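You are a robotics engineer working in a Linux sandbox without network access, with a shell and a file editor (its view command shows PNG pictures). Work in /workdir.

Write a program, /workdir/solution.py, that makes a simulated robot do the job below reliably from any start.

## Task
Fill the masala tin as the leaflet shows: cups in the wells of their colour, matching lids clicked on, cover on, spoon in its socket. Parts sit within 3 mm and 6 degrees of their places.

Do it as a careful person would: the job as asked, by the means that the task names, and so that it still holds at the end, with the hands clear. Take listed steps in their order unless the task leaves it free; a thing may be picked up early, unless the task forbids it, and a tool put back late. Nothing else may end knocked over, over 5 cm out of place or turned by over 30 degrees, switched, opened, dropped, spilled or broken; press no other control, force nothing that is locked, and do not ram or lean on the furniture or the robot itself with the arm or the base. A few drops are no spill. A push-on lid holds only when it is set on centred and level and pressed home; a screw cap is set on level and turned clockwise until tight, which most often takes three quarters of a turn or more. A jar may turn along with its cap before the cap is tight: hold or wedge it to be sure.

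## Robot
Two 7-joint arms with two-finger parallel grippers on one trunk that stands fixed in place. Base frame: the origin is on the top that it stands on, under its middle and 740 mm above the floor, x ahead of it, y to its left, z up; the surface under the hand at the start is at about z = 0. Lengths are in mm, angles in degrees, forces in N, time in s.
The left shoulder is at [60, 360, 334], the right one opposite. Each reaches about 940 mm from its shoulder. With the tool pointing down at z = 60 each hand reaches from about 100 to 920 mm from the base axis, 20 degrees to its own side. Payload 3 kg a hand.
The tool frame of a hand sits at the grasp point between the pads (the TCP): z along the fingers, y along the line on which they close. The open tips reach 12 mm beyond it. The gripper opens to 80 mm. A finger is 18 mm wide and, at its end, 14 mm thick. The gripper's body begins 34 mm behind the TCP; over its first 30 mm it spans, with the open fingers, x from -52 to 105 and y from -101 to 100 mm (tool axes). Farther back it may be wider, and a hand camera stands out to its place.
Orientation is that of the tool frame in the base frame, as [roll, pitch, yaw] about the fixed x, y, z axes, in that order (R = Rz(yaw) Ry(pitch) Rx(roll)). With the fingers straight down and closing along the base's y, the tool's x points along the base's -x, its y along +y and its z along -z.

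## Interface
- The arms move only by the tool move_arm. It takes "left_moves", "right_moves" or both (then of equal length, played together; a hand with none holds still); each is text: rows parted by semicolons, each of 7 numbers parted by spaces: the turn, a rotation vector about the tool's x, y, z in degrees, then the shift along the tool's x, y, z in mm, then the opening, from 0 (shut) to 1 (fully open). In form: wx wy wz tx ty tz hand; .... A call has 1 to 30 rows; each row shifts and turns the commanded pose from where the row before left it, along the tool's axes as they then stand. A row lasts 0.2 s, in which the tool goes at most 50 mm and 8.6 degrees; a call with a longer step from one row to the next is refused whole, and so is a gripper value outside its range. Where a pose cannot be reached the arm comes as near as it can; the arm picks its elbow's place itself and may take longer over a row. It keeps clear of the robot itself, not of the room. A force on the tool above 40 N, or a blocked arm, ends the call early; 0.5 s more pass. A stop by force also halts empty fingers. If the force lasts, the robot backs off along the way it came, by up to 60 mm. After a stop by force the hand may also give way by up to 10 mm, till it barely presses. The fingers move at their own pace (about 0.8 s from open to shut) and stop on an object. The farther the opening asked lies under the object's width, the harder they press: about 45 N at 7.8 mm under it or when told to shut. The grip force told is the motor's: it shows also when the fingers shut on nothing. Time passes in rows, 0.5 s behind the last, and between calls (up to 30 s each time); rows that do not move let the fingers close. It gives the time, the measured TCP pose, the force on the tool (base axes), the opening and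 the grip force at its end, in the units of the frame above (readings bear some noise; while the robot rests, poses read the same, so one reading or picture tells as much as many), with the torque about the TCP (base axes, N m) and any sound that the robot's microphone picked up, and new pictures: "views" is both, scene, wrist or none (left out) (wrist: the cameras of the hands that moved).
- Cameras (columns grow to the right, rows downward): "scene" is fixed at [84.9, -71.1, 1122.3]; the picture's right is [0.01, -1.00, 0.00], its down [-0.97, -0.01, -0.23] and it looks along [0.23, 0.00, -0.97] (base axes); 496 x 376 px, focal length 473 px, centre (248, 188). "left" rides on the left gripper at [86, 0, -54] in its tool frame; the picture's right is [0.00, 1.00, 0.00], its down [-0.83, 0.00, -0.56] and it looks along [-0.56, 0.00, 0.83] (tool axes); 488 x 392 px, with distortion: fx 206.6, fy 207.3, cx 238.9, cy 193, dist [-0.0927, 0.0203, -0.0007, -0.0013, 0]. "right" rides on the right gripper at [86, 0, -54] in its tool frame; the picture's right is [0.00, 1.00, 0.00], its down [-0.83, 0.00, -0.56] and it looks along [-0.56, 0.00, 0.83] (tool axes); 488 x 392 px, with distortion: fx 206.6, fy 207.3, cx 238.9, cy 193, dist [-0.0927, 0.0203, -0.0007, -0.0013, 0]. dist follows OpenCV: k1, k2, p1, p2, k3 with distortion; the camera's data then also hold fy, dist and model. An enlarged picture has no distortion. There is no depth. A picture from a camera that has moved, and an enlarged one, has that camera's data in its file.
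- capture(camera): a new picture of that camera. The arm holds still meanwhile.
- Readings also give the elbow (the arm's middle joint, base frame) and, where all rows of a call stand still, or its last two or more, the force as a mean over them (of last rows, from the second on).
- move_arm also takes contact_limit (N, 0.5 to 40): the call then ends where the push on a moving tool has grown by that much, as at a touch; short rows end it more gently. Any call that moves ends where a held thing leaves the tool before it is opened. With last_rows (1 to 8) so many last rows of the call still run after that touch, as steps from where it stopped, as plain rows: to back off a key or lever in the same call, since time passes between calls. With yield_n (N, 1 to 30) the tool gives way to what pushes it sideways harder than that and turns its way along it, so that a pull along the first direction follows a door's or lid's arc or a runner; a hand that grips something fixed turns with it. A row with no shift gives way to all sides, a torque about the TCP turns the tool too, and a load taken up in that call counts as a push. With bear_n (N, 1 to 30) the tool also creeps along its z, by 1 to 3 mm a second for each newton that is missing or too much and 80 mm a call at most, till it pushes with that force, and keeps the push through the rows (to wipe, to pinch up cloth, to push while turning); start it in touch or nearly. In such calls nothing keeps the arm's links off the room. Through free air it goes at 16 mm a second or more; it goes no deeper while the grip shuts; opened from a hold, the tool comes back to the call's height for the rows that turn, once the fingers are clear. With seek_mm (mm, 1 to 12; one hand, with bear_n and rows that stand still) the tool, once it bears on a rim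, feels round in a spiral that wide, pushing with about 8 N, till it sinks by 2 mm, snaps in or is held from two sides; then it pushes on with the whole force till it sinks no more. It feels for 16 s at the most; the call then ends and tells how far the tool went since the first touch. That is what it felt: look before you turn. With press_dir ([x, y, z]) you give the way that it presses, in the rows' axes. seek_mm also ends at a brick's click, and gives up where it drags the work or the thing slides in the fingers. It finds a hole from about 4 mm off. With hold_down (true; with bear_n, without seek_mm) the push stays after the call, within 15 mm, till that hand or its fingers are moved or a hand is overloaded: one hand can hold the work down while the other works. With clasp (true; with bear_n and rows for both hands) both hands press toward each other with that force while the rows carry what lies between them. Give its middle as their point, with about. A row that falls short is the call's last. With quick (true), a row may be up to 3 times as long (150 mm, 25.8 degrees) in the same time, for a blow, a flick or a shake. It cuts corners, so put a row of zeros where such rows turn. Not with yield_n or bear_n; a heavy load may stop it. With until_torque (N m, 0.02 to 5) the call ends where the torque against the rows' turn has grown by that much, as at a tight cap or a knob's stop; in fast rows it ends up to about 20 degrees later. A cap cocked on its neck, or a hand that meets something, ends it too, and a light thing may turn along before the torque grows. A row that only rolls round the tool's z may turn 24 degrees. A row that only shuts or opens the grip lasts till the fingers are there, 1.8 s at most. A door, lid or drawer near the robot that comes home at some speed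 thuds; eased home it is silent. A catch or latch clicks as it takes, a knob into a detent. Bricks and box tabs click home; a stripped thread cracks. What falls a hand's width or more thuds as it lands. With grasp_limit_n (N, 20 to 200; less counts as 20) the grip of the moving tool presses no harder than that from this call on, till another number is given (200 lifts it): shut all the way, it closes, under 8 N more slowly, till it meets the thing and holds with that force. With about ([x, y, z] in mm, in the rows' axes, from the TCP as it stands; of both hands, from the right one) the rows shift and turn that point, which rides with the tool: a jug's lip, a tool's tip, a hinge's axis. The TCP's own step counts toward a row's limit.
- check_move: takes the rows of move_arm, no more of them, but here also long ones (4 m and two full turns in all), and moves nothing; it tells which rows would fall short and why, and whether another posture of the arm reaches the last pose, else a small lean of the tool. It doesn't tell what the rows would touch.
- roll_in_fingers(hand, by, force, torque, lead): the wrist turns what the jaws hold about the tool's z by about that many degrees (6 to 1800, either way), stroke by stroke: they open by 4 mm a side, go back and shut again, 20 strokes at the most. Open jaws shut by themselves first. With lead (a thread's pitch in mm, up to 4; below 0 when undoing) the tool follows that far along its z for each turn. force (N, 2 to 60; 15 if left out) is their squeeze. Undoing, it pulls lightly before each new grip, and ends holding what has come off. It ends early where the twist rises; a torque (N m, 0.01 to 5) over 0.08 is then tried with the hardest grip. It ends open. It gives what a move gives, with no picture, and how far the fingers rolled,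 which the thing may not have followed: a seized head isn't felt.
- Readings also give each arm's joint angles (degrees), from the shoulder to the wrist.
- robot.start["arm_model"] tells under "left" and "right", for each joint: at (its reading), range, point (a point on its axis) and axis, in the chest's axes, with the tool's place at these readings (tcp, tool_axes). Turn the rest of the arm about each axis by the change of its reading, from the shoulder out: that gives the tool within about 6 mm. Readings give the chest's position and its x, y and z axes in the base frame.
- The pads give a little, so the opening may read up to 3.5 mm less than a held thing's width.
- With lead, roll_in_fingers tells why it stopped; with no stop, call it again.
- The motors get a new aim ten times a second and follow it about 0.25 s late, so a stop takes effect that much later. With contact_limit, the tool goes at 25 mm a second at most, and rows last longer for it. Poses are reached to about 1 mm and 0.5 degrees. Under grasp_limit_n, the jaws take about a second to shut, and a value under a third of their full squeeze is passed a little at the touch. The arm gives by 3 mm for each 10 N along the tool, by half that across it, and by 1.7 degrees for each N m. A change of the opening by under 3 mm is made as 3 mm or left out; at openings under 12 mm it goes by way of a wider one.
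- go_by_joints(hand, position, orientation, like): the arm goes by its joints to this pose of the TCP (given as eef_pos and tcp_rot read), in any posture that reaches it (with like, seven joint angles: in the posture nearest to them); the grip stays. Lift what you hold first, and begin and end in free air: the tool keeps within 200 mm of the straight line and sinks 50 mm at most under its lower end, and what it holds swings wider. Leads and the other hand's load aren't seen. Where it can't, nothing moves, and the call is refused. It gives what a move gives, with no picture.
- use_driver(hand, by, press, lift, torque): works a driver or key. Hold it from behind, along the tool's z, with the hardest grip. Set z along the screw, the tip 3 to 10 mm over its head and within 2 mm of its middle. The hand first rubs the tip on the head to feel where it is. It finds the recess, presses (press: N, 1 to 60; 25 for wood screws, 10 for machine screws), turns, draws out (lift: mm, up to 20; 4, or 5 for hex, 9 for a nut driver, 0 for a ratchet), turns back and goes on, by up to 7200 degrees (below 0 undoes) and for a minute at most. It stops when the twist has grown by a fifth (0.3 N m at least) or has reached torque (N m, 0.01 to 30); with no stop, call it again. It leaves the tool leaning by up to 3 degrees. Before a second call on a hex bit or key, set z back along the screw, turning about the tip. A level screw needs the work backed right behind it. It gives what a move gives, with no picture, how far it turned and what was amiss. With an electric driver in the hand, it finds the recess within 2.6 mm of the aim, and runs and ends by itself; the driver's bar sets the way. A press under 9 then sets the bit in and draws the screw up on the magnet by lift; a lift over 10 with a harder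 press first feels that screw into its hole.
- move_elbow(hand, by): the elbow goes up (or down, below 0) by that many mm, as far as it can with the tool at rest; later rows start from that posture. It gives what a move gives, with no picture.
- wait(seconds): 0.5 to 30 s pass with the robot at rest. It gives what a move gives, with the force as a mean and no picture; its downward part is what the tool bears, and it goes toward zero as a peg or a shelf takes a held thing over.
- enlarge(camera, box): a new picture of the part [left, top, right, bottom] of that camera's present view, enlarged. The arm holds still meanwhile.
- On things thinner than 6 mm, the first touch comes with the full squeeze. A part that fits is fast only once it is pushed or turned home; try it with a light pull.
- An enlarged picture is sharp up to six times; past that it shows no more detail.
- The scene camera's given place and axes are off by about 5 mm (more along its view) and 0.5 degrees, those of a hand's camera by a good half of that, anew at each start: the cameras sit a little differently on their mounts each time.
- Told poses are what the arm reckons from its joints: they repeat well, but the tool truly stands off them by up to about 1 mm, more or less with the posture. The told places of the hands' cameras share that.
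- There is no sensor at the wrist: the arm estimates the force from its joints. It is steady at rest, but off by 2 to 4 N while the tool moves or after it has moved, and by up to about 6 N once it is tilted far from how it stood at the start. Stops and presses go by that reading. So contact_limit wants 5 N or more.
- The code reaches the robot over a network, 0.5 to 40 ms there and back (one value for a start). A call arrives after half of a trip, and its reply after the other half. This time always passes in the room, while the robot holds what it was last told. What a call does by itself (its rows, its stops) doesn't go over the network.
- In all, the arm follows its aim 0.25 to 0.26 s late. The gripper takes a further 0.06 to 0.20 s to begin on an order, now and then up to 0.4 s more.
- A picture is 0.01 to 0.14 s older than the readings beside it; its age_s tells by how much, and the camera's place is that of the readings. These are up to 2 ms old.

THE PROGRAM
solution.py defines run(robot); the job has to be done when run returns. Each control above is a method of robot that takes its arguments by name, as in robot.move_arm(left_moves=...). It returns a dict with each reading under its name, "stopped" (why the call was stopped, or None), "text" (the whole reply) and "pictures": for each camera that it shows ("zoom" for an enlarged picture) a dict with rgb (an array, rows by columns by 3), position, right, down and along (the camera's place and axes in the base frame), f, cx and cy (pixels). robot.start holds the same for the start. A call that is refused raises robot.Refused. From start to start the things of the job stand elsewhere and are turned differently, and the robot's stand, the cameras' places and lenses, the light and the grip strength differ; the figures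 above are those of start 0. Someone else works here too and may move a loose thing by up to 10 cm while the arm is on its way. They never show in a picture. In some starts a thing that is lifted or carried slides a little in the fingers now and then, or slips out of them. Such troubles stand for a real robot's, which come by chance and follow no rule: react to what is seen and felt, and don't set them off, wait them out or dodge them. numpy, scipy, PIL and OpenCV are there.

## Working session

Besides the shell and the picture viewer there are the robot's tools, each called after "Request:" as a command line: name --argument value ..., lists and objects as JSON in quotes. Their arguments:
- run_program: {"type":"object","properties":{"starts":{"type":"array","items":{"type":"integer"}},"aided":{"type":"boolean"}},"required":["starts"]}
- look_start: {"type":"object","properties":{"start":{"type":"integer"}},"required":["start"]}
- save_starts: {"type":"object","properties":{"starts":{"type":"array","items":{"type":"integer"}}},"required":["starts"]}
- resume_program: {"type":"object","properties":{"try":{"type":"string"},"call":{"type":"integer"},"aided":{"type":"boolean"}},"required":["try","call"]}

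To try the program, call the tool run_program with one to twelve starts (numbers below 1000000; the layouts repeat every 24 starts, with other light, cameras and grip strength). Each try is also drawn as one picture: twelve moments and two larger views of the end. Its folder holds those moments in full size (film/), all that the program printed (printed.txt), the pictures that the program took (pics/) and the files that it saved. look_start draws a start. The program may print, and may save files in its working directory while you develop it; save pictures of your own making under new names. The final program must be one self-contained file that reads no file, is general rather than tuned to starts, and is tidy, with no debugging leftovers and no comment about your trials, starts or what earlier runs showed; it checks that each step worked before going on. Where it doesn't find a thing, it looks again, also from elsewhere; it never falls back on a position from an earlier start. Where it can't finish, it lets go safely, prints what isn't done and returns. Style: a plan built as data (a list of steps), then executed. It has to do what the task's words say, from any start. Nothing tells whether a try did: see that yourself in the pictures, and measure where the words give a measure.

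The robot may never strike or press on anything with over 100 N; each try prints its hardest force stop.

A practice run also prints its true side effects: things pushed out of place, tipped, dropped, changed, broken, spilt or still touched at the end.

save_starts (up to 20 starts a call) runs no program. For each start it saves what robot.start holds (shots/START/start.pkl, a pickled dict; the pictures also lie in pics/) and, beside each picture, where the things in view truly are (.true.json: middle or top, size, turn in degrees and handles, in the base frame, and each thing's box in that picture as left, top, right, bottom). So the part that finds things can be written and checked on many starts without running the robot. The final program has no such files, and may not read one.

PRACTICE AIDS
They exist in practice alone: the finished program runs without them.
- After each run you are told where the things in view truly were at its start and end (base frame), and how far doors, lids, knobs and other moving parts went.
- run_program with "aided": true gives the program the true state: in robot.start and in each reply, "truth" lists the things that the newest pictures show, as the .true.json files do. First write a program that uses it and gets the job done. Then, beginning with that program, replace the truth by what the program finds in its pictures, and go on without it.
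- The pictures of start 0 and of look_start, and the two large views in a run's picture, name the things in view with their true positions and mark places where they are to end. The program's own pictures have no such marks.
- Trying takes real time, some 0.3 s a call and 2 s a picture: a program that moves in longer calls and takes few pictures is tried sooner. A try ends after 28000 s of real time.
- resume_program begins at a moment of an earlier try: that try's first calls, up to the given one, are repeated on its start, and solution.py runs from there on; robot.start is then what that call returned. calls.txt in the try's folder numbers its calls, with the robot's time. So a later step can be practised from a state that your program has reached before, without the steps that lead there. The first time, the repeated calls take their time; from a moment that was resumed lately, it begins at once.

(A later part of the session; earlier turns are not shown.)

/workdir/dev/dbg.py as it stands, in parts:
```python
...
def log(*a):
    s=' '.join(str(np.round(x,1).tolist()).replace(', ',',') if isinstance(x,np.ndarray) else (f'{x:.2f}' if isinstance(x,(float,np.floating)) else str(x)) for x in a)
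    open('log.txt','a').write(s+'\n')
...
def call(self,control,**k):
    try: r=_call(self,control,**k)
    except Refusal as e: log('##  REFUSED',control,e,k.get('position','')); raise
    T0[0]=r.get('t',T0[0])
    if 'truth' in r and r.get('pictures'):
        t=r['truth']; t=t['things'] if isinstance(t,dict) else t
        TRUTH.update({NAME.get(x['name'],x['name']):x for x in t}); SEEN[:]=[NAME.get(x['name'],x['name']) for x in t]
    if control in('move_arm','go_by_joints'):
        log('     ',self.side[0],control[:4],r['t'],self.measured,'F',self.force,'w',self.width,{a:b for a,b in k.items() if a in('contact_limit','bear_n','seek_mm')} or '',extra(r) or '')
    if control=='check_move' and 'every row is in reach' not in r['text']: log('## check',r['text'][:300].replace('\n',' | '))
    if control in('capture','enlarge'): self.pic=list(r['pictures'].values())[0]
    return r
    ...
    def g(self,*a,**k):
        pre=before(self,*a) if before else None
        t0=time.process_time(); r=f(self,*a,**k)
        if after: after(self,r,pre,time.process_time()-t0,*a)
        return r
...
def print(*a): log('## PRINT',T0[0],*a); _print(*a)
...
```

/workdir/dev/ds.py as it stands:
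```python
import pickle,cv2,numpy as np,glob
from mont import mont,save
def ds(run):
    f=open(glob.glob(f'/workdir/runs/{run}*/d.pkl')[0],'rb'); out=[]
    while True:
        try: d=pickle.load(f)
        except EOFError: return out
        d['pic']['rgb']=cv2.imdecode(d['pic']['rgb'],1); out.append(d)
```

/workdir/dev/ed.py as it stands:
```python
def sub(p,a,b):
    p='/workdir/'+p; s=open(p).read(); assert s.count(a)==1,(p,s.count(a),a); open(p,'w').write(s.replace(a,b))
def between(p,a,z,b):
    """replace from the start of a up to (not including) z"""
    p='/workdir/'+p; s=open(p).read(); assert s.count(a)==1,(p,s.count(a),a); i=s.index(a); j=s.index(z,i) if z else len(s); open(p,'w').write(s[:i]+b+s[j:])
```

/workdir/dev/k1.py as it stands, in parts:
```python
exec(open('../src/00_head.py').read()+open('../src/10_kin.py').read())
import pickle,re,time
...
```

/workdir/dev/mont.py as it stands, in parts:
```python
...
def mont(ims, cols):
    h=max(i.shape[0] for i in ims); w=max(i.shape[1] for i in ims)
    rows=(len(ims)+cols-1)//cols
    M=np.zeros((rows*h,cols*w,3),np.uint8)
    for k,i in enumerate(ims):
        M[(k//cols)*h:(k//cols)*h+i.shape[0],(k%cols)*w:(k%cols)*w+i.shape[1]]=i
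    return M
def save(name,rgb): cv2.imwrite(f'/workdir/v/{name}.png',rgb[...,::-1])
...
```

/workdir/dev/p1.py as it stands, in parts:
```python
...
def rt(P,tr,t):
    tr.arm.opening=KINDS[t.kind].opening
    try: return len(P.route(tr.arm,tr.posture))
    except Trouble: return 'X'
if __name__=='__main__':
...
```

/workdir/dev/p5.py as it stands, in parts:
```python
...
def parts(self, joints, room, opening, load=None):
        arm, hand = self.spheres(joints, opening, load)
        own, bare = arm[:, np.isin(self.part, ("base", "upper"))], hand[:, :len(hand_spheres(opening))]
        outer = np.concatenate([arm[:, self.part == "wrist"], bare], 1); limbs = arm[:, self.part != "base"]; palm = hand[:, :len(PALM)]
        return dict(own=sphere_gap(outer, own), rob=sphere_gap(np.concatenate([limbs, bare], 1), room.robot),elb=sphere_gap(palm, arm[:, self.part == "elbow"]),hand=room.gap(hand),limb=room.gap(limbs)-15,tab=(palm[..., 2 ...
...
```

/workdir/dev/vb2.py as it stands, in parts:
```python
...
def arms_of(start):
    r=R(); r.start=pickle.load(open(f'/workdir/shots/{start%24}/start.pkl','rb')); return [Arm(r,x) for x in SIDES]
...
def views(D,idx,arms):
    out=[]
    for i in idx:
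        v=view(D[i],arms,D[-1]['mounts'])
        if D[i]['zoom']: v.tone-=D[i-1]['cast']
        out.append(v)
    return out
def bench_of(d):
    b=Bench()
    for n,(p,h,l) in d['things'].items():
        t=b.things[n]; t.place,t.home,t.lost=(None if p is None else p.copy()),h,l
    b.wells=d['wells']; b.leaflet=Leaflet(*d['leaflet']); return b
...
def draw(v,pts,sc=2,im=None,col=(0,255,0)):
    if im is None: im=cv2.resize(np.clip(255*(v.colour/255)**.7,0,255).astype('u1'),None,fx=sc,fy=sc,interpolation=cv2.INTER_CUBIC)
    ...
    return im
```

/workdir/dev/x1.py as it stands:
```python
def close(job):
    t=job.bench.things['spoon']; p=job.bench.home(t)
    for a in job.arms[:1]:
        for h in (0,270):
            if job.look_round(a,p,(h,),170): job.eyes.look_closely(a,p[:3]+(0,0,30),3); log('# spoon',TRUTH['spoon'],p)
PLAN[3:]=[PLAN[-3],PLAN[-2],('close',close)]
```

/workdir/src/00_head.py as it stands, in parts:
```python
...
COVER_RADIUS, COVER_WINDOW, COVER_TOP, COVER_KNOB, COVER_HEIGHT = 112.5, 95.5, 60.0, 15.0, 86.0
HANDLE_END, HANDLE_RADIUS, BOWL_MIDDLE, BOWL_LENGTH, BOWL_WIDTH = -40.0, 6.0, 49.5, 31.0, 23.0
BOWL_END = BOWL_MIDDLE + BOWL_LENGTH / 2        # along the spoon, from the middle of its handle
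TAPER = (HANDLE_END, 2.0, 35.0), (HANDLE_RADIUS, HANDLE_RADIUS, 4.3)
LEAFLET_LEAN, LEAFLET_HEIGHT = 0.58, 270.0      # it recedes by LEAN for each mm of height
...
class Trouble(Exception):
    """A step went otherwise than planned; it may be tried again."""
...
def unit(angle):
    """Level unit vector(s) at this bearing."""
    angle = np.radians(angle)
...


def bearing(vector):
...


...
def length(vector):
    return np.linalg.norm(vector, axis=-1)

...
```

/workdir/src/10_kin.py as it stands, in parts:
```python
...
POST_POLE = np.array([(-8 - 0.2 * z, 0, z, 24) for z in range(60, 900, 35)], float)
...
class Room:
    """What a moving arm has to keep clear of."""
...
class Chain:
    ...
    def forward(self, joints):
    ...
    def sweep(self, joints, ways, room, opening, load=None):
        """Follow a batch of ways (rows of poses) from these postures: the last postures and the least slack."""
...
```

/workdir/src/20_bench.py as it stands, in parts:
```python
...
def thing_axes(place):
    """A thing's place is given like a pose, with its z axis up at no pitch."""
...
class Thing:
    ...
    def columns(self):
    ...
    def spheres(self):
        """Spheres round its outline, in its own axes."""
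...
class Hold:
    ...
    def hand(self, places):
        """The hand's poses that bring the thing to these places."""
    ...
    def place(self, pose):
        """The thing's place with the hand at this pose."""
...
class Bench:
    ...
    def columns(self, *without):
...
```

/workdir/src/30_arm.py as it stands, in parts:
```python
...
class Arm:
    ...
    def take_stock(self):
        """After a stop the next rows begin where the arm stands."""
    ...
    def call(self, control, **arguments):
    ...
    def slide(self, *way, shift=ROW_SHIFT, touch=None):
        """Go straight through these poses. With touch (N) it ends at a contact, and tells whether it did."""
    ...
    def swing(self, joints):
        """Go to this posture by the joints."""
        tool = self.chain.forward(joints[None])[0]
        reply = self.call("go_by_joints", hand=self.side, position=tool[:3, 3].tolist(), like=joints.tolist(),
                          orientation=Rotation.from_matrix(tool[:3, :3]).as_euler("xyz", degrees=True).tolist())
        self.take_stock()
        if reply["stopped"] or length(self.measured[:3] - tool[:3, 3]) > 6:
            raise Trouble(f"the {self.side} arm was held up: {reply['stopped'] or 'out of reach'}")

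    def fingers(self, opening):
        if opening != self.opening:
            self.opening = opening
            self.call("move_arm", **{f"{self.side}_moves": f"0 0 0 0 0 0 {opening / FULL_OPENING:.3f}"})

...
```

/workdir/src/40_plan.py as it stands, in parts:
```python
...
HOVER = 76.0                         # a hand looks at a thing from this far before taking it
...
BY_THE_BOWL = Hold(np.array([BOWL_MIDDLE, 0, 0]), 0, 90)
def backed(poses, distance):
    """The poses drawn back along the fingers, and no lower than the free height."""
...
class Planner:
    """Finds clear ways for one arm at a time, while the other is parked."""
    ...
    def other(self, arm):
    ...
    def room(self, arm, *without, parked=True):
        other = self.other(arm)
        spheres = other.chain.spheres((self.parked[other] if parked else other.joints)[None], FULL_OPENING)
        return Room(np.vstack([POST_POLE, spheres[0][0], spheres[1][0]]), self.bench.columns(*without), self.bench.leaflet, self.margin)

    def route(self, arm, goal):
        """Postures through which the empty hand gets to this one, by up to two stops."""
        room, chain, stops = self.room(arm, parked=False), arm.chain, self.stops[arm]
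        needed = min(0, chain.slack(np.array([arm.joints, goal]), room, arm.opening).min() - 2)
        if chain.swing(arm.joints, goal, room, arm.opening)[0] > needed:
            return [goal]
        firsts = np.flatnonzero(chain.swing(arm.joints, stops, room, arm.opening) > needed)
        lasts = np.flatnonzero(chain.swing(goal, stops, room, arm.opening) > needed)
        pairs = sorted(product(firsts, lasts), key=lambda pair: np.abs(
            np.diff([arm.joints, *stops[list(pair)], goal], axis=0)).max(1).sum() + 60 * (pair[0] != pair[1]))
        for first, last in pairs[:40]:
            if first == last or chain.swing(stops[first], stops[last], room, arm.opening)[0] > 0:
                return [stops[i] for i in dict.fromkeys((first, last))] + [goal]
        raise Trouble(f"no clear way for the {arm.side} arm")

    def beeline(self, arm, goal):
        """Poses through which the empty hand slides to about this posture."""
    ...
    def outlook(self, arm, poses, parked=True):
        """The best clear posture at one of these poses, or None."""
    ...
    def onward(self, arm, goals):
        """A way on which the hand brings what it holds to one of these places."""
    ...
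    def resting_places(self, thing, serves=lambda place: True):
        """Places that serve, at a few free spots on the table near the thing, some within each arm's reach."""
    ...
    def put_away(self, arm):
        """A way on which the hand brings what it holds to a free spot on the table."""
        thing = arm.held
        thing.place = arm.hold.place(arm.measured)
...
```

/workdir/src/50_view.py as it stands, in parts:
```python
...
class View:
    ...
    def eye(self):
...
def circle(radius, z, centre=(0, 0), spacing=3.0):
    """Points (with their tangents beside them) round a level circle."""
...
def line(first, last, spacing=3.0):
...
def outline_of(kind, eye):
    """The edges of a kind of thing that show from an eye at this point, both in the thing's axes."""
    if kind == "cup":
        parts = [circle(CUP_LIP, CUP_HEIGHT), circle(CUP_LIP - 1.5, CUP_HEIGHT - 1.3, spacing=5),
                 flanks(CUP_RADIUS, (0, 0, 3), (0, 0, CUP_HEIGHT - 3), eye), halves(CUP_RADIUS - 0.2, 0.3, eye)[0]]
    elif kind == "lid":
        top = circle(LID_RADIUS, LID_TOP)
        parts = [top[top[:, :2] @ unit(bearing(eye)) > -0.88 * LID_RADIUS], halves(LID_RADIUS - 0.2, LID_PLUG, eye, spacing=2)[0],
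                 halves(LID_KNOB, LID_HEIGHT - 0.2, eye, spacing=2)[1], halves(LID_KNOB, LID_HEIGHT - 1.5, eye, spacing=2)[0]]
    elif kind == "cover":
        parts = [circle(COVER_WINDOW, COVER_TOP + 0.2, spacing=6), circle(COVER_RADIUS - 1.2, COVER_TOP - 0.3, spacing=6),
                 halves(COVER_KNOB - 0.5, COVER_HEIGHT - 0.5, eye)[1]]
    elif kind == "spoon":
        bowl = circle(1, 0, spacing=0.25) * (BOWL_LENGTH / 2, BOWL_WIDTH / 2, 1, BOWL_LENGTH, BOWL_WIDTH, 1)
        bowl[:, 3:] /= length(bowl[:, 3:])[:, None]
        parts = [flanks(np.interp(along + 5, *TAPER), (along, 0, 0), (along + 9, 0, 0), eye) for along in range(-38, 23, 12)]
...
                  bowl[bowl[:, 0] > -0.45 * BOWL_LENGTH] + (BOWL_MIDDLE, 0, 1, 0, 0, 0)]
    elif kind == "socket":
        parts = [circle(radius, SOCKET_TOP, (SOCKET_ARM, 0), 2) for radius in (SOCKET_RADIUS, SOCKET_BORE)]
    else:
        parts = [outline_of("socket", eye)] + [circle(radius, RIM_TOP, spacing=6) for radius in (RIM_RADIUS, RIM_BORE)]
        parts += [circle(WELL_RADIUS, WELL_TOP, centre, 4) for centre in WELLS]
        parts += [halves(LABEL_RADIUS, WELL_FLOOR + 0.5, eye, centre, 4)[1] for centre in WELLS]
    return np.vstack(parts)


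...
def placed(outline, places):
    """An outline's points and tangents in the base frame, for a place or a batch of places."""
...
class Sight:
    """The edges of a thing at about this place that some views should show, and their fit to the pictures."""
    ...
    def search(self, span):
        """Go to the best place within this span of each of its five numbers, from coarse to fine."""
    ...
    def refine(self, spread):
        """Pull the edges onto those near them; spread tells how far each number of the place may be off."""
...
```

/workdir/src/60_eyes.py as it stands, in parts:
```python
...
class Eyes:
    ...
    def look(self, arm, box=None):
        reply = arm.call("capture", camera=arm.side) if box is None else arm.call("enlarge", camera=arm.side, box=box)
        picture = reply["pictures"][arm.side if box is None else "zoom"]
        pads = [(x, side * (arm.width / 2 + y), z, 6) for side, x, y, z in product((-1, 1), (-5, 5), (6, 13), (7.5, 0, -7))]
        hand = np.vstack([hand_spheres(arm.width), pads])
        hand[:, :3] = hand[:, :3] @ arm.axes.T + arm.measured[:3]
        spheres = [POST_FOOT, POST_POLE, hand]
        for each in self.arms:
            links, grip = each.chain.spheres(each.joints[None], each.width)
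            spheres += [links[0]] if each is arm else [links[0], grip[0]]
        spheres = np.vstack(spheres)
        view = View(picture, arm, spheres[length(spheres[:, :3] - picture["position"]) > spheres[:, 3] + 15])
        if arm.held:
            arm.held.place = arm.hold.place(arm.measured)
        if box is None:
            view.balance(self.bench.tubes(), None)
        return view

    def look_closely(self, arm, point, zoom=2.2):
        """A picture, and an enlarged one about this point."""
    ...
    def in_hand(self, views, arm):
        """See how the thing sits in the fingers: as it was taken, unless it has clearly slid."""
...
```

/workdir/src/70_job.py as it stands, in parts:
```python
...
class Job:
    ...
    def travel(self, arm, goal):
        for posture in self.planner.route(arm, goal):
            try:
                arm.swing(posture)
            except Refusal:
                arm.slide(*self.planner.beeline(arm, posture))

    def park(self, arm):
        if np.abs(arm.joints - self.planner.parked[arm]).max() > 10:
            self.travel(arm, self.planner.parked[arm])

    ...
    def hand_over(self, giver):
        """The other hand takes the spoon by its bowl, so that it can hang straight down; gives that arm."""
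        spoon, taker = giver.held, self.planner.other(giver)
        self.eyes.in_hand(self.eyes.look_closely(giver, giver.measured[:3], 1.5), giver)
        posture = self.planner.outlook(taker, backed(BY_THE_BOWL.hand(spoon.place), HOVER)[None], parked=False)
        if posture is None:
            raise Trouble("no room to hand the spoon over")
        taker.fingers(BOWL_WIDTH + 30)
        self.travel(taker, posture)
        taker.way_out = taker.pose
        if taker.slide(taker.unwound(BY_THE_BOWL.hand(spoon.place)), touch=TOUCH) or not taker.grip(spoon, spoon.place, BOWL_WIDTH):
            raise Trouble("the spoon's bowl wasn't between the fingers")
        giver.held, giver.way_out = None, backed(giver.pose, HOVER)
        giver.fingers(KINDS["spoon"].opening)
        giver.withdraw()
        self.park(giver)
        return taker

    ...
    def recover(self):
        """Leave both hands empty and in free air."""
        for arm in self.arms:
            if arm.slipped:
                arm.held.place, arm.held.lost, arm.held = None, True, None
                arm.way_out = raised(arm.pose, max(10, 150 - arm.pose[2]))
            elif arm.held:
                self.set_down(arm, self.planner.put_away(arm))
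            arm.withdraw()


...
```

```bash
cd /workdir; for s in 20 7; do sed -n '/STEP spoon/,$p' runs/017_start$s/log.txt | grep -v 'no way on' | cut -c1-220 | head -42; done; cd dev; python3 - <<'EOF'
from vb2 import *
ims=[]
for s in (20,7):
    D=ds(f'017_start{s}'); arms=arms_of(s)
    for i in range(len(D)-4,len(D)):
        v=views(D,[i],arms)[0]; p=D[i]['things']['spoon'][0]; g=Sight([v],'spoon',p)
        ims.append(draw(v,placed(g.parts[0][1],p)[0][::2] if g.parts else np.zeros((0,3)),1))
save('a',mont([ims[i] for i in (0,1,3,5,6,7)],3))
EOF
```

```text
# STEP spoon into its socket 98.00
#  take spoon right [547.6,-27.4,6.0,247.1,0.0] lean 0.00 turn 0.00 h 227.07 merit 43.57 to [450.0,-25.7,205.7,90.0,-45.0]
      r move 99.40 [371.3,-80.6,122.7,388.4,0.2] F [-0.1,1.0,-1.0] w 46.10  
      r go_b 105.00 [547.7,-27.9,103.9,227.0,-0.0] F [-1.3,-0.4,-1.5] w 46.10  
      pic 19
      pic 20
    confirm spoon True 0.81 0.15 by [6.8,-6.5,0.0,-6.1] err [-0.7 -1.8  0. ] tilt 90.0 yaw 169.0
    confirm masala cup True 0.84 0.12 by [1.4,1.8,0.0,0.0] err [-0.5  1.2  0. ] tilt 0
      r move 106.20 [554.1,-33.4,103.9,227.0,-0.0] F [-1.0,1.7,-0.5] w 46.10  
      r move 110.30 [554.5,-33.5,14.1,227.0,-0.0] F [2.6,-1.9,0.6] w 46.10 {'contact_limit': 8.0} 
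      r move 111.40 [554.6,-33.5,14.1,227.0,-0.0] F [2.5,-1.8,0.6] w 10.20  
      r move 112.70 [554.0,-34.0,107.9,227.0,-0.0] F [0.3,-0.4,-2.2] w 10.20  
      r move 118.80 [449.9,-25.5,205.2,90.2,-44.8] F [-0.7,-0.9,-3.4] w 10.20  
      pic 21
      pic 22
## SLID in hand [0.5, 0.59] [-1.1,6.4,-4.3,0.0,13.6] err [-1.3  9.6 -6. ] tilt 45.0 yaw 90.0
      l move 120.30 [340.0,520.2,430.0,389.9,0.1] F [0.3,-0.4,0.1] w 53.10  
      l go_b 123.00 [448.1,94.3,260.3,450.3,58.9] F [-1.8,1.6,3.3] w 53.10  
      l move 126.50 [449.0,29.7,221.1,450.2,58.9] F [-0.2,3.2,2.9] w 53.10 {'contact_limit': 8.0} 
      l move 127.70 [448.9,29.6,221.0,450.2,58.9] F [-0.2,3.1,3.0] w 0.00  
      l move 128.80 [448.9,29.6,221.0,450.2,58.9] F [-0.3,3.1,3.0] w 52.80  
## PRINT 128.80 spoon into its socket: the spoon's bowl wasn't between the fingers
      l move 130.10 [448.1,94.3,260.0,450.3,58.9] F [-1.1,-1.7,1.0] w 52.80  
      r move 132.20 [531.2,-179.8,84.9,90.1,-13.6] F [-0.1,-0.8,-1.3] w 10.20  
      r move 133.40 [531.6,-179.2,36.1,90.1,-13.7] F [0.8,-1.6,-2.0] w 10.20  
      r move 135.40 [531.3,-179.1,22.8,90.1,-13.7] F [1.3,-0.4,-2.4] w 10.20 {'contact_limit': 6} ["stopped in row 8 (right hand): the force on the tool changed by as much as was asked; the commanded pose now lies on the
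      r move 136.40 [531.4,-179.1,22.8,90.1,-13.7] F [1.3,-0.3,-2.4] w 19.50  
      r move 137.90 [530.8,-179.2,103.3,90.1,-13.7] F [0.2,-1.1,-1.0] w 19.50  
#  take spoon right [530.2,-173.5,6.0,90.2,0.0] lean 0.00 turn 0.00 h 110.17 merit 44.46 to [450.0,-25.7,205.7,90.0,-45.0]
      l go_b 140.90 [339.4,520.6,429.7,390.2,0.0] F [1.1,-0.2,-0.3] w 52.80  
      r move 141.80 [531.1,-179.3,104.2,90.1,-13.7] F [-0.2,-0.9,-1.6] w 46.40  
      r go_b 143.50 [530.3,-174.2,103.8,110.1,-0.1] F [-0.2,0.1,-2.2] w 46.40  
      pic 23
      pic 24
    confirm spoon True 0.85 0.11 by [1.1,-2.1,0.0,-0.1] err [0.2 1.9 0. ] tilt 90.0 yaw -110.0
    confirm masala lid True 0.84 0.05 by [-0.0,-0.1,0.0,0.0] err [-0.2 -0.6  0. ] tilt 0
      r move 144.50 [530.8,-175.3,103.7,110.1,-0.1] F [-0.2,0.0,-2.3] w 46.40  
      r move 148.60 [531.0,-175.3,14.5,110.1,0.0] F [1.8,-0.6,0.7] w 46.40 {'contact_limit': 8.0} 
      r move 149.70 [531.0,-175.3,14.6,110.1,-0.1] F [1.7,-0.5,0.6] w 10.20  
      r move 151.00 [530.9,-175.2,78.5,110.1,0.0] F [0.6,0.2,-0.7] w 10.20  
      r move 153.70 [449.4,-25.1,205.2,90.1,-45.0] F [-2.0,-1.5,-2.2] w 10.20  
      pic 25
# STEP spoon into its socket 95.60
#  take spoon right [528.9,-72.1,6.0,275.5,0.0] lean 0.00 turn 0.00 h 315.47 merit 41.64 to [450.0,-25.7,205.7,450.0,-45.0]
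      r move 97.00 [262.9,-93.2,123.4,408.5,0.3] F [-0.7,-0.5,0.6] w 46.00  
      r go_b 99.70 [528.9,-72.4,103.4,315.6,0.2] F [-0.4,-0.4,1.5] w 46.00  
      pic 19
      pic 20
    confirm spoon True 0.76 0.07 by [0.3,-1.3,0.0,-2.3] err [-0.2 -0.9  0. ] tilt 90.0 yaw -159.0
    confirm cumin cup True 0.81 0.16 by [2.8,2.3,0.0,0.0] err [-0.5  1.   0. ] tilt 0
    confirm cumin lid True 0.56 0.05 by [-0.8,-2.8,0.0,0.0] err [-2.9 -3.5  0. ] tilt 0
    confirm mustard lid True 0.90 0.06 by [-0.8,1.8,0.0,0.0] err [-2.1  0.6  0. ] tilt 0
      r move 100.80 [529.6,-73.0,104.2,315.2,-0.1] F [-0.6,-0.2,0.8] w 46.00  
      r move 104.90 [529.4,-72.9,14.1,315.2,-0.1] F [-1.6,0.2,2.0] w 46.00 {'contact_limit': 8.0} 
      r move 106.10 [529.5,-72.9,14.3,315.2,-0.1] F [-1.5,0.4,2.2] w 10.30  
      r move 107.20 [528.8,-73.4,78.5,315.2,-0.1] F [-0.2,-0.3,0.7] w 10.30  
      r move 112.70 [449.5,-25.2,205.7,449.5,-45.1] F [1.2,-1.1,0.3] w 10.30  
      pic 21
      pic 22
## SLID in hand [0.63, 0.73] [-0.4,-1.1,-3.2,0.0,-3.7] err [-0.9  0.8  1.1] tilt 45.0 yaw 88.0
      l move 114.30 [340.2,519.6,429.9,390.0,0.2] F [-1.2,-0.8,0.4] w 53.00  
      l go_b 116.80 [449.7,62.5,290.5,449.7,41.3] F [-1.7,-0.9,0.6] w 53.00  
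      l move 120.30 [448.9,11.8,234.7,449.7,41.3] F [-1.5,-1.4,-0.2] w 53.00 {'contact_limit': 8.0} 
      l move 122.00 [449.1,11.9,234.6,449.7,41.3] F [-1.2,-1.5,-0.2] w 21.30  
      r move 123.10 [449.5,-25.1,205.7,450.1,-45.1] F [0.9,-1.3,0.0] w 46.20  
      r move 124.40 [448.7,-79.1,259.6,450.1,-45.1] F [-0.1,-1.9,-1.1] w 46.20  
## PRINT 124.40 spoon into its socket: no clear way for the right arm
# STEP hands clear 124.40
## PRINT 124.40 Not done: spoon into its socket; close
# END 124.40 ['tin:[-2.2 -0.9  0. ] tilt 0', 'cover:[-2.7 -0.9  0. ] tilt 0', 'spoon:[-1.   0.8  1.1] tilt 45.0 yaw 88.0']
```

View /workdir/v/a.png

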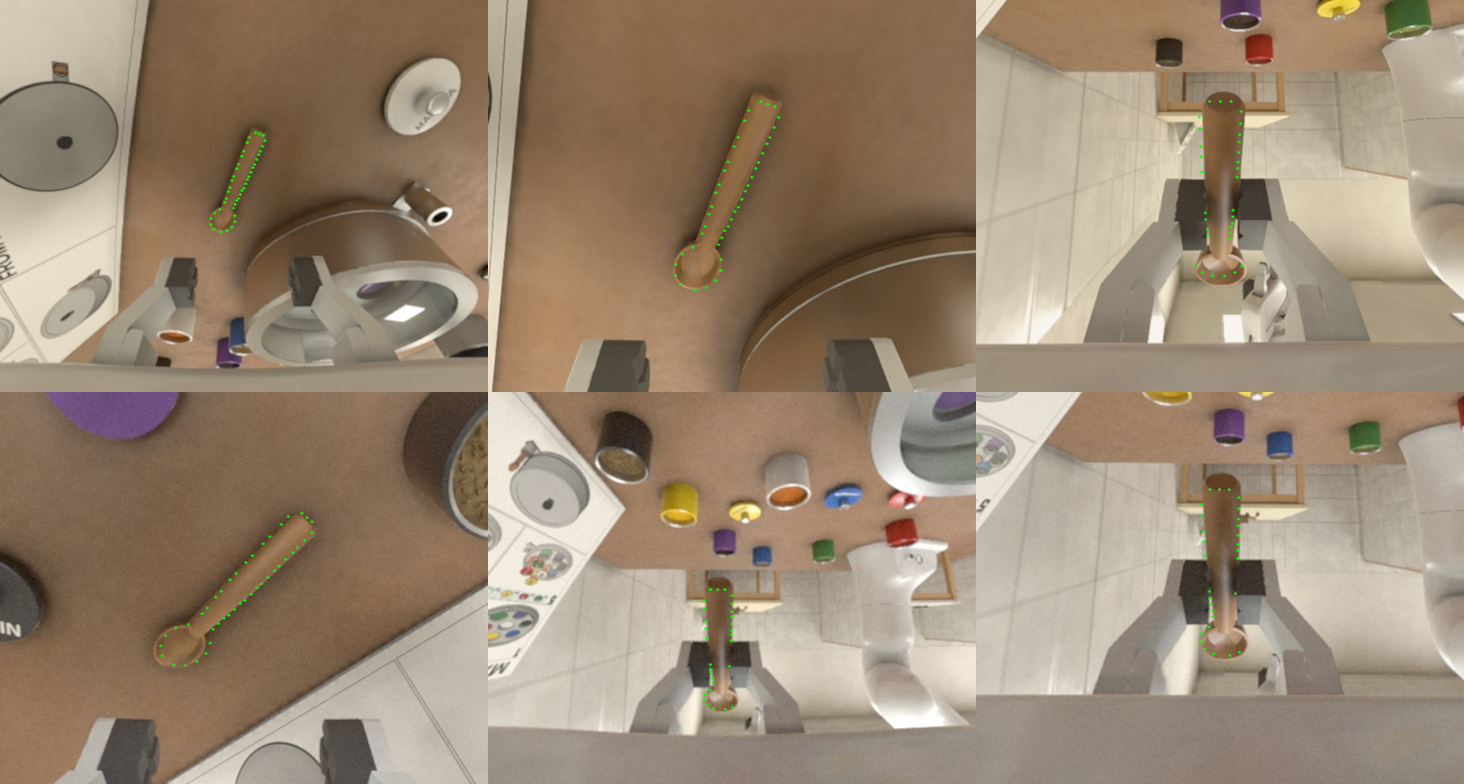

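```bash
cd /workdir/dev; python3 - <<'EOF'
from ed import *
sub('src/50_view.py','''        parts += [line((HANDLE_END - 1, -3, 0), (HANDLE_END - 1, 3, 0), 2),
                  bowl[''','''        end = circle(HANDLE_RADIUS - 0.3, HANDLE_END + 0.3, spacing=2)[:, [2, 0, 1, 5, 3, 4]]
        parts += [end[end[:, 1:3] @ unit(bearing(eye[1:])) * np.sign(eye[0] - HANDLE_END) > 1.5],
                  bowl[''')
sub('src/40_plan.py','''        return Room(np.vstack([POST_POLE, spheres[0][0], spheres[1][0]]), self.bench.columns(*without), self.bench.leaflet, self.margin)''','''        columns = self.bench.columns(*without, arm.held, other.held)
        return Room(np.vstack([POST_POLE, spheres[0][0], spheres[1][0]]), columns, self.bench.leaflet, self.margin)''')
between('src/70_job.py','''        self.eyes.in_hand(self.eyes.look_closely(giver''','''        if taker.slide(taker.unwound''','''        spoon.place = giver.hold.place(giver.measured)
        posture = self.planner.outlook(taker, backed(BY_THE_BOWL.hand(spoon.place), HOVER)[None], parked=False)
        if posture is None:
            raise Trouble("no room to hand the spoon over")
        views = self.eyes.look_closely(giver, spoon.place[:3], 1.5)[1:]
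        taker.fingers(BOWL_WIDTH + 30)
        self.travel(taker, posture)
        taker.way_out = taker.pose
        self.eyes.in_hand(views + self.eyes.look_closely(taker, spoon.middle, 2.5), giver)
''')
sub('src/70_job.py','''giver.held, giver.way_out = None, backed(giver.pose, HOVER)''','''giver.held, giver.way_out = None, backed(giver.pose, 130)''')
sub('src/60_eyes.py','''        if arm.held:
            arm.held.place = arm.hold.place(arm.measured)
''','''        for each in self.arms:
            if each.held:
                each.held.place = each.hold.place(each.measured)
''')
EOF
cat > d5.py <<'EOF'
from vb2 import *
for s in (20,7):
    D=ds(f'017_start{s}'); arms=arms_of(s)
    for i in (22,):
        V=views(D,[i-1,i],arms); p=D[i]['things']['spoon'][0]
        a=Sight(V,'spoon',p).search((4,4,0,0,0)).refine((3,3,.5,0,.7)); b=Sight(V,'spoon',p).search((10,10,10,0,16)).refine((3,3,3,0,5))
        print(Sight(V,'spoon',p).score,a.score,a.place-p,b.score,b.place-p)
EOF
python3 d5.py; ./mk.sh dev/dbg.py dev/x1.py; grep -n "" ../runs/017_start7/calls.txt | sed -n 52,60p
```

```text
0.24786764633758954 0.5898654715295967 [-1.2  1.8 -0.5  0.   1.1] 0.6424360078239567 [-1.2  4.6 -5.5  0.  12.3]
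0.37550547582225857 0.5504083922017984 [-0.5 -0.8 -0.4  0.  -1.1] 0.7276688550962803 [-0.3  0.6 -2.2  0.  -3.3]
52:52 94.7 s move_arm
53:53 95.6 s move_arm
54:54 95.7 s capture
55:55 97.0 s move_arm
56:56 99.7 s go_by_joints
57:57 99.7 s capture
58:58 99.7 s enlarge
59:59 100.1 s check_move
60:60 100.8 s move_arm
```

Request:
run_program --starts '[20,7]' --aided true

```text
start 20: the program ran to its end; ended at 153 s after 90 calls; force stops 0; side effects: none; picture: runs/018_start20/film.png
truly, at the start (base frame, mm): masala tin base middle [370.0, -96.0, 18.0], turned -92.0 degrees; masala cup middle [535.0, 82.0, 21.0], turned -176.0 degrees; turmeric cup middle [43.0, 234.0, 21.0], turned 156.0 degrees; chilli cup middle [374.0, 338.0, 21.0], turned 109.0 degrees; fennel cup middle [201.0, 213.0, 21.0], turned -69.0 degrees; mustard cup middle [421.0, 182.0, 21.0], turned -46.0 degrees; cumin cup middle [533.0, 354.0, 21.0], turned 18.0 degrees; coriander cup middle [425.0, 92.0, 21.0], turned 116.0 degrees; masala tin cover middle [444.0, -492.0, 43.0], turned -119.0 degrees; spice spoon middle [549.0, -43.0, 6.0], turned 169.0 degrees; masala lid middle [433.0, -280.0, 12.0], turned -97.0 degrees; turmeric lid middle [292.0, 208.0, 12.0], turned -126.0 degrees; chilli lid middle [167.0, -27.0, 12.0], turned -107.0 degrees; fennel lid middle [206.0, -298.0, 12.0], turned -77.0 degrees; mustard lid middle [183.0, 114.0, 12.0], turned 113.0 degrees; cumin lid middle [135.0, -162.0, 12.0], turned 93.0 degrees
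truly, at the end (base frame, mm): masala tin base middle [370.0, -96.0, 18.0], turned -92.0 degrees; masala cup middle [535.0, 82.0, 21.0], turned -176.0 degrees; turmeric cup middle [43.0, 234.0, 21.0], turned 156.0 degrees; chilli cup middle [374.0, 338.0, 21.0], turned 109.0 degrees; fennel cup middle [201.0, 213.0, 21.0], turned -69.0 degrees; mustard cup middle [421.0, 182.0, 21.0], turned -46.0 degrees; cumin cup middle [533.0, 354.0, 21.0], turned 18.0 degrees; coriander cup middle [425.0, 92.0, 21.0], turned 116.0 degrees; masala tin cover middle [371.0, -81.0, 59.0], turned -120.0 degrees; spice spoon middle [366.0, -213.0, 57.0], turned -92.0 degrees; masala lid middle [433.0, -280.0, 12.0], turned -97.0 degrees; chilli lid middle [167.0, -27.0, 12.0], turned -107.0 degrees; fennel lid middle [206.0, -298.0, 12.0], turned -77.0 degrees; mustard lid middle [183.0, 114.0, 12.0], turned 113.0 degrees; cumin lid middle [135.0, -162.0, 12.0], turned 93.0 degrees; leaflet middle [720.0, -89.0, 133.0], turned -91.0 degrees
The masala tin is filled and closed.

start 7: the program ran to its end; ended at 124 s after 74 calls; force stops 0; side effects: md spoon is still touched; picture: runs/018_start7/film.png
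truly, at the start (base frame, mm): masala tin base middle [250.0, -93.0, 18.0], turned -176.0 degrees; masala cup middle [377.0, 81.0, 21.0], turned -110.0 degrees; turmeric cup middle [516.0, 133.0, 21.0], turned -78.0 degrees; chilli cup middle [123.0, 210.0, 21.0], turned 134.0 degrees; fennel cup middle [228.0, 314.0, 21.0], turned -160.0 degrees; mustard cup middle [455.0, 271.0, 21.0], turned -145.0 degrees; cumin cup middle [547.0, 32.0, 21.0], turned -18.0 degrees; coriander cup middle [363.0, 360.0, 21.0], turned -97.0 degrees; masala tin cover middle [442.0, -370.0, 43.0], turned -167.0 degrees; spice spoon middle [530.0, -85.0, 6.0], turned -159.0 degrees; masala lid middle [257.0, -289.0, 12.0], turned -106.0 degrees; turmeric lid middle [420.0, 172.0, 12.0], turned 46.0 degrees; chilli lid middle [189.0, 116.0, 12.0], turned -60.0 degrees; fennel lid middle [205.0, -501.0, 12.0], turned 61.0 degrees; mustard lid middle [436.0, -44.0, 12.0], turned -112.0 degrees; cumin lid middle [450.0, -166.0, 12.0], turned 30.0 degrees
truly, at the end (base frame, mm): masala tin base middle [250.0, -93.0, 18.0], turned -176.0 degrees; masala cup middle [377.0, 81.0, 21.0], turned -110.0 degrees; turmeric cup middle [516.0, 133.0, 21.0], turned -78.0 degrees; chilli cup middle [123.0, 210.0, 21.0], turned 134.0 degrees; fennel cup middle [228.0, 314.0, 21.0], turned -160.0 degrees; mustard cup middle [455.0, 271.0, 21.0], turned -145.0 degrees; cumin cup middle [547.0, 32.0, 21.0], turned -18.0 degrees; coriander cup middle [363.0, 360.0, 21.0], turned -97.0 degrees; masala tin cover middle [264.0, -92.0, 59.0], turned -163.0 degrees; spice spoon middle [450.0, -13.0, 206.0], turned 88.0 degrees; masala lid middle [257.0, -289.0, 12.0], turned -106.0 degrees; turmeric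 lid middle [420.0, 172.0, 12.0], turned 46.0 degrees; chilli lid middle [189.0, 116.0, 12.0], turned -60.0 degrees; fennel lid middle [205.0, -501.0, 12.0], turned 61.0 degrees; mustard lid middle [436.0, -44.0, 12.0], turned -112.0 degrees; cumin lid middle [450.0, -166.0, 12.0], turned 30.0 degrees
spoon into its socket: no clear way for the right arm
spoon into its socket: no way on with the spoon
spoon into its socket: no way on with the spoon
spoon into its socket: no way on with the spoon
spoon into its socket: no way on with the spoon
spoon into its socket: no way on with the spoon
spoon into its socket: no way on with the spoon
spoon into its socket: no way on with the spoon
hands clear: no way on with the spoon
hands clear: no way on with the spoon
hands clear: no way on with the spoon
hands clear: no way on with the spoon
hands clear: no way on with the spoon
hands clear: no way on with the spoon
hands clear: no way on with the spoon
hands clear: no way on with the spoon
Not done: spoon into its socket; close
```

```bash
cd /workdir; for s in 20 7; do sed -n '/STEP spoon/,$p' runs/018_start$s/log.txt | grep -v -e 'no way on' -e 'pic ' | cut -c1-200 | sed -n '9,42p'; done
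```

```text
      r move 108.60 [554.9,-34.4,14.8,239.6,-0.0] F [1.1,-0.3,-0.9] w 10.20  
      r move 109.70 [554.7,-34.4,78.2,239.6,-0.1] F [1.9,-1.0,-0.4] w 10.20  
      r move 115.60 [450.9,-26.0,206.2,89.8,-45.1] F [0.0,-0.9,-2.0] w 10.20  
      l move 116.80 [340.0,519.6,429.6,389.9,0.2] F [-0.9,0.8,1.1] w 53.10  
      l go_b 119.30 [449.9,68.8,288.6,450.4,44.6] F [-0.6,1.3,1.6] w 53.10  
    in hand [0.5, 0.5] [0.2,-1.5,0.4,0.0,-1.1] err [0.  0.4 2.5] tilt 45.0 yaw 90.0
      l move 123.50 [451.4,12.8,237.0,450.3,44.2] F [-2.0,1.4,2.2] w 53.10 {'contact_limit': 8.0} 
      l move 124.60 [451.4,13.0,236.9,450.3,44.2] F [-1.9,1.4,2.2] w 21.10  
      r move 125.70 [451.1,-25.9,206.2,89.9,-45.0] F [0.1,-0.9,-1.6] w 46.10  
      r move 127.60 [450.3,-118.0,298.5,89.8,-45.1] F [-0.6,0.0,-2.3] w 46.10  
      r go_b 131.10 [340.0,-520.2,430.1,-30.1,0.1] F [1.0,0.2,-0.4] w 46.10  
      l move 137.90 [372.9,-192.3,195.9,285.2,4.3] F [0.4,1.3,0.0] w 21.10  
      l move 139.10 [364.8,-213.4,192.1,268.1,0.0] F [0.6,0.5,1.5] w 21.10  
    in hand [0.75, 0.76] [1.3,-1.4,-0.2,0.0,-0.4] err [1.1 0.5 0.4] tilt 1.0 yaw -92.0
    confirm tin True 0.71 0.00 by [2.6,0.1,0.0,-0.3] err [ 1.3 -0.3  0. ] tilt 0
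      l move 141.20 [365.2,-213.0,140.4,268.1,0.7] F [-0.5,-1.0,2.0] w 21.10  
      l move 141.90 [365.4,-212.7,132.5,268.1,0.7] F [-0.1,0.6,1.7] w 21.10  
      l move 145.60 [365.2,-212.9,95.6,268.1,0.7] F [-0.8,2.1,6.0] w 21.10 {'contact_limit': 8.0} 
#  lower True dz 1.36 dxy [-0.6,-0.4] snap False
      l move 146.50 [365.1,-213.2,93.3,268.1,0.7] F [-0.5,0.0,2.3] w 30.10  
      l move 147.40 [365.3,-212.4,123.6,268.1,0.7] F [-0.5,-0.4,-0.2] w 30.10  
# STEP close 147.40
      l go_b 150.20 [347.6,-213.9,170.3,359.9,-0.1] F [0.2,0.6,-0.5] w 30.10  
# spoon {'name': 'spice spoon', 'centre': [366.0, -213.0, 57.0], 'size': [12.0, 23.0, 105.0], 'yaw': -92.0, 'tilt': 0, 'foot_top_z': [4.0, 109.0]} [367.2,-213.7,44.0,268.0,-90.0]
      l go_b 153.20 [367.5,-193.4,169.8,270.1,0.0] F [-0.1,0.0,1.0] w 30.10  
# spoon {'name': 'spice spoon', 'centre': [366.0, -213.0, 57.0], 'size': [12.0, 23.0, 105.0], 'yaw': -92.0, 'tilt': 0, 'foot_top_z': [4.0, 109.0]} [367.2,-213.7,44.0,268.0,-90.0]
## PRINT 153.20 The masala tin is filled and closed.
# END 153.20 ['tin:[ 1.3 -0.3  0. ] tilt 0', 'cover:[ 0.8 -0.8  0. ] tilt 0', 'spoon:[ 1.2 -0.7 -0.5] tilt 0.0 yaw -92.0']
      r move 99.10 [529.5,-73.2,104.1,316.2,0.1] F [0.6,0.0,0.8] w 46.00  
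      r move 103.20 [530.2,-72.5,14.5,315.8,-0.1] F [-0.3,-0.1,1.1] w 46.00 {'contact_limit': 8.0} 
      r move 104.30 [530.2,-72.5,14.6,315.8,-0.1] F [-0.4,0.0,1.0] w 10.30  
      r move 105.50 [529.2,-73.4,77.8,315.8,-0.1] F [0.1,1.2,-0.3] w 10.10  
      r move 111.00 [450.3,-25.7,206.4,450.0,-44.9] F [1.1,-2.1,0.0] w 10.10  
      l move 112.20 [339.8,519.9,429.5,389.8,0.2] F [-0.4,-0.1,0.3] w 53.00  
      l go_b 114.70 [449.9,69.7,288.6,450.2,45.3] F [-1.0,-0.1,0.1] w 53.00  
    in hand [0.65, 0.62] [-0.7,-3.0,-0.2,0.0,-0.9] err [-0.5 -1.   2.9] tilt 45.0 yaw 88.0
      l move 118.90 [449.1,11.6,235.2,450.1,44.4] F [-1.4,-0.9,-0.3] w 53.00 {'contact_limit': 8.0} 
      l move 120.60 [449.4,11.7,235.1,450.1,44.4] F [-0.2,-1.9,0.5] w 21.50  
      r move 121.70 [450.2,-25.7,206.2,450.0,-44.9] F [0.8,-2.1,0.3] w 46.20  
      r move 123.60 [450.0,-118.2,298.2,450.0,-44.9] F [0.4,-3.4,-1.3] w 46.20  
## PRINT 123.60 spoon into its socket: no clear way for the right arm
# STEP hands clear 123.60
## PRINT 123.60 Not done: spoon into its socket; close
# END 123.60 ['tin:[-2.2 -0.6  0. ] tilt 0', 'cover:[-1.7 -0.6  0. ] tilt 0', 'spoon:[-0.5 -1.   2.9] tilt 45.0 yaw 88.0']
```

```bash
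cd /workdir/dev; cat > d6.py <<'EOF'
from vb2 import *
from p5 import parts
ims=[]
D=ds('018_start20'); arms=arms_of(20)
idx=[i for i,d in enumerate(D) if d['zoom'] and d['tag'] in('spoon into its socket','close')]
for i in idx[1:]:
    v=views(D,[i],arms)[0]; p=D[i]['things']['spoon'][0]; g=Sight([v],'spoon',p)
    ims.append(draw(v,placed(g.parts[0][1],p)[0][::2] if g.parts else np.zeros((0,3)),1)); print(i,p,g.score)
save('a',mont(ims,3))
D=ds('018_start7'); arms=arms_of(7); d=D[-1]; b=bench_of(d); P=Planner(arms,b); B,A=arms; A.opening=46; B.held=b.things['spoon']
print(d['joints'])
A.joints=A.chain.sweep(d['joints'][1],np.array([[[450,-25.7,206,90,-45],[450,-118,298,90,-45.]]]),P.room(A),46)[0][0]
B.joints=B.chain.sweep(d['joints'][0],np.array([[[450,70,288,90,45],[450,11,235,90,45.]]]),P.room(B),46)[0][0]
print(A.joints,P.parked[A]); room=P.room(A,parked=False)
q=A.joints+np.linspace(0,1,9)[:,None]*(P.parked[A]-A.joints); print(parts(A.chain,q,room,46),A.chain.forward(q)[:,:3,3].T)
EOF
python3 d6.py
```

```text
22 [451. -20. 200.  90. -45.] 0.1231500962525868
24 [451. -20. 200.  90. -45.] 0.4751930263832541
26 [ 365. -214.  142.  -92.  -90.] 0.17920467829321626
29 [ 367. -214.   44.  268.  -90.] 0.250637499801716
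32 [ 367. -214.   44.  268.  -90.] 0.31549877117001174
[array([ 32., -12.,  -3., 146.,  66.,  42.,  69.]), array([-57.,  63.,  79., 144., -62.,  18., -24.])]
[-81.  73.  99. 150. -49.  39. -35.] [-30. -44.  -0. 143.  -0.  80.   0.]
{'own': array([113., 120., 130., 141., 155., 163., 171., 178., 185.]), 'rob': array([ 83., 119., 189., 222., 253., 287., 258., 210., 163.]), 'elb': array([260., 262., 264., 266., 265., 255., 245., 234., 224.]), 'hand': array([208.,  94.,  43.,  85., 138., 206., 270., 345., 355.]), 'limb': array([234., 181., 131., 151., 190., 257., 320., 332., 327.]), 'tab': array([254., 161.,  82.,  60., 102., 169., 259., 358., 463.]), 'ends': array([24., 25., 26., 27., 27., 28., 29., 30., 31.])} [[ 450.  421.  395.  383.  383.  387.  385.  371.  340.]
 [-118. -146. -222. -318. -409. -477. -516. -527. -520.]
 [ 298.  171.   90.   66.   94.  161.  249.  343.  430.]]
```

View /workdir/v/a.png

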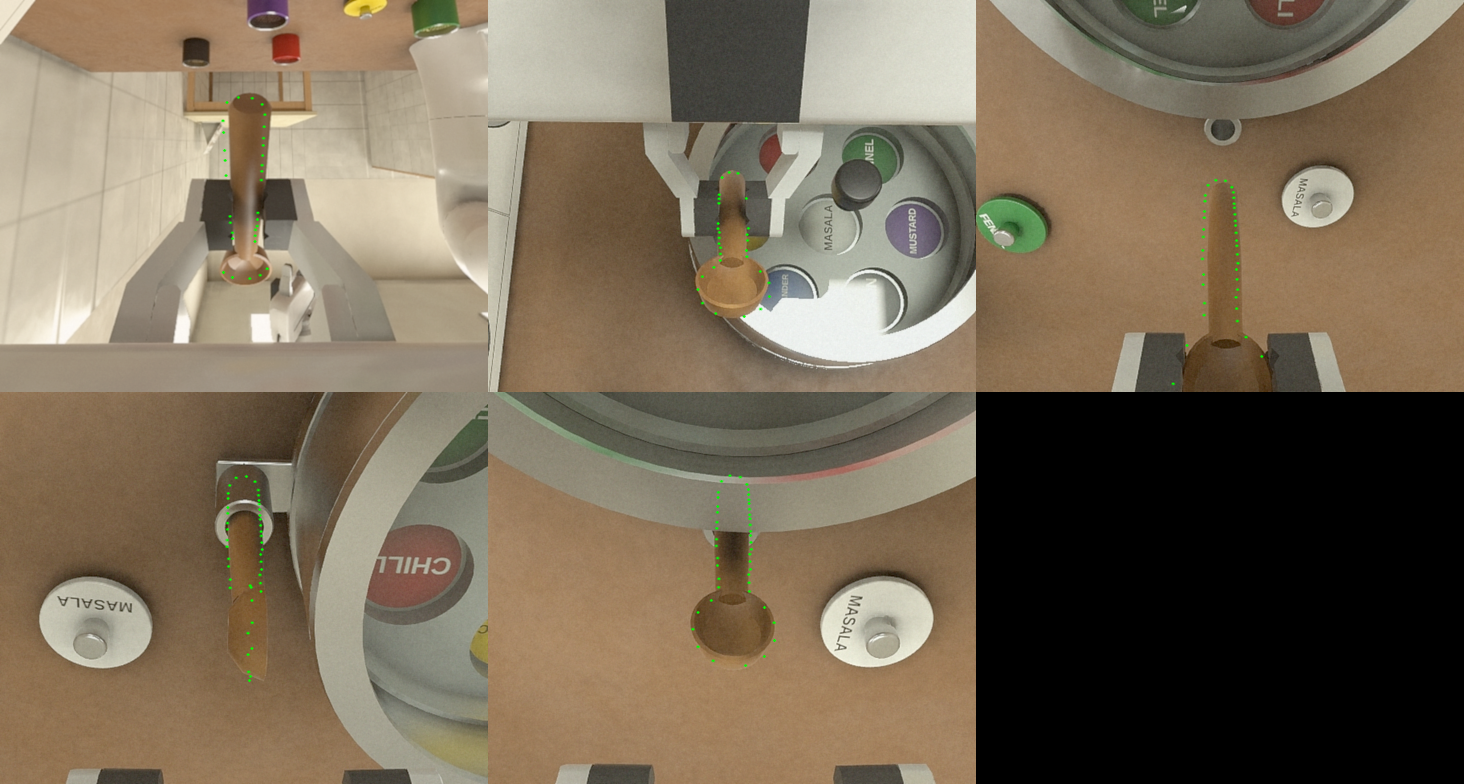

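```bash
cd /workdir/dev; python3 - <<'EOF'
from ed import *
sub('src/50_view.py','(BOWL_MIDDLE, 0, 1, 0, 0, 0)','(BOWL_MIDDLE, 0, BOWL_RIM, 0, 0, 0)')
sub('src/00_head.py','''HANDLE_END, HANDLE_RADIUS, BOWL_MIDDLE, BOWL_LENGTH, BOWL_WIDTH = -40.0, 6.0, 49.5, 31.0, 23.0
BOWL_END = BOWL_MIDDLE + BOWL_LENGTH / 2        # along the spoon, from the middle of its handle
''','''HANDLE_END, BOWL_MIDDLE, BOWL_END = -40.0, 49.5, 65.0           # along the spoon, from the middle of its handle
HANDLE_RADIUS, BOWL_LENGTH, BOWL_WIDTH, BOWL_RIM = 6.0, 31.0, 23.0, 5.5
''')
sub('src/40_plan.py','''"""Postures through which the empty hand gets to this one, by up to two stops."""''','''"""Postures through which the empty hand gets to this one, by up to two stops; None if there are none."""''')
sub('src/40_plan.py','''                return [stops[i] for i in dict.fromkeys((first, last))] + [goal]
        raise Trouble(f"no clear way for the {arm.side} arm")
''','''                return [stops[i] for i in dict.fromkeys((first, last))] + [goal]
        return None
''')
between('src/70_job.py','''        for posture in self.planner.route(arm, goal):''','''    def park(''','''        """Go to this posture by the joints, or slide there where that can't be done."""
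        route = self.planner.route(arm, goal)
        if route is None:
            arm.call("move_elbow", hand=arm.side, by=300)
            route = self.planner.route(arm, goal)
        for posture in route or [goal]:
            if not (route and arm.swing(posture)):
                arm.slide(*self.planner.beeline(arm, posture))

''')
between('src/30_arm.py','''        """Go to this posture by the joints."""''','''    def fingers(''','''        """Go to this posture by the joints; tells whether the robot would."""
        tool = self.chain.forward(joints[None])[0]
        try:
            reply = self.call("go_by_joints", hand=self.side, position=tool[:3, 3].tolist(), like=joints.tolist(),
                              orientation=Rotation.from_matrix(tool[:3, :3]).as_euler("xyz", degrees=True).tolist())
        except Refusal:
            return False
        self.take_stock()
        if reply["stopped"] or length(self.measured[:3] - tool[:3, 3]) > 6:
            raise Trouble(f"the {self.side} arm was held up: {reply['stopped'] or 'out of reach'}")
        return True

''')
sub('src/40_plan.py','''        return self.onward(arm, self.resting_places(thing))''','''        goals = self.resting_places(thing)
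        if arm.hold.lean > 60:                      # a spoon that is held by its bowl goes down handle first
            goals += (0, 0, 19, 0, -30)
        return self.onward(arm, goals)''')
sub('dev/dbg.py',"if control in('move_arm','go_by_joints'):","if control=='move_elbow': log('#  elbow',self.joints)\n    if control in('move_arm','go_by_joints'):")
sub('dev/p1.py',"""    try: return len(P.route(tr.arm,tr.posture))
    except Trouble: return 'X'""","""    return len(P.route(tr.arm,tr.posture) or []) or 'X'""")
EOF
cat > d5.py <<'EOF'
from vb2 import *
for s in (20,7):
    D=ds(f'018_start{s}'); arms=arms_of(s)
    for idx in ([22,23,24],[25,26])[:1+(s==20)]:
        V=views(D,idx,arms); i=idx[-1]; p=D[i]['things']['spoon'][0]
        a=Sight(V,'spoon',p).search((4,4,0,0,0)).refine((3,3,.5,0,.7)); b=Sight(V,'spoon',p).search((10,10,10,0,16)).refine((3,3,3,0,5))
        print(round(a.score,2),(a.place-p).round(1),round(b.score,2),(b.place-p).round(1),'truth',(D[i]['truth']['spoon']['centre']-p[:3]-thing_axes(p)@(12.5,0,0)).round(1))
EOF
python3 d5.py; ./mk.sh dev/dbg.py
```

```text
0.51 [ 0.4 -0.2 -0.6  0.   1.3] 0.49 [ 0.3  1.3 -1.7  0.  -0.5] truth [ 0.2 -2.1 -1.9]
0.69 [ 1.3 -2.3 -0.1  0.   0.1] 0.75 [ 1.3 -7.  -4.5  0.   4.4] truth [ 0.2 -1.8 -0.6]
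0.57 [-0.9 -1.5 -0.4  0.   0.3] 0.67 [-0.7 -1.4 -1.6  0.   1.3] truth [-0.3 -2.1 -3. ]
```

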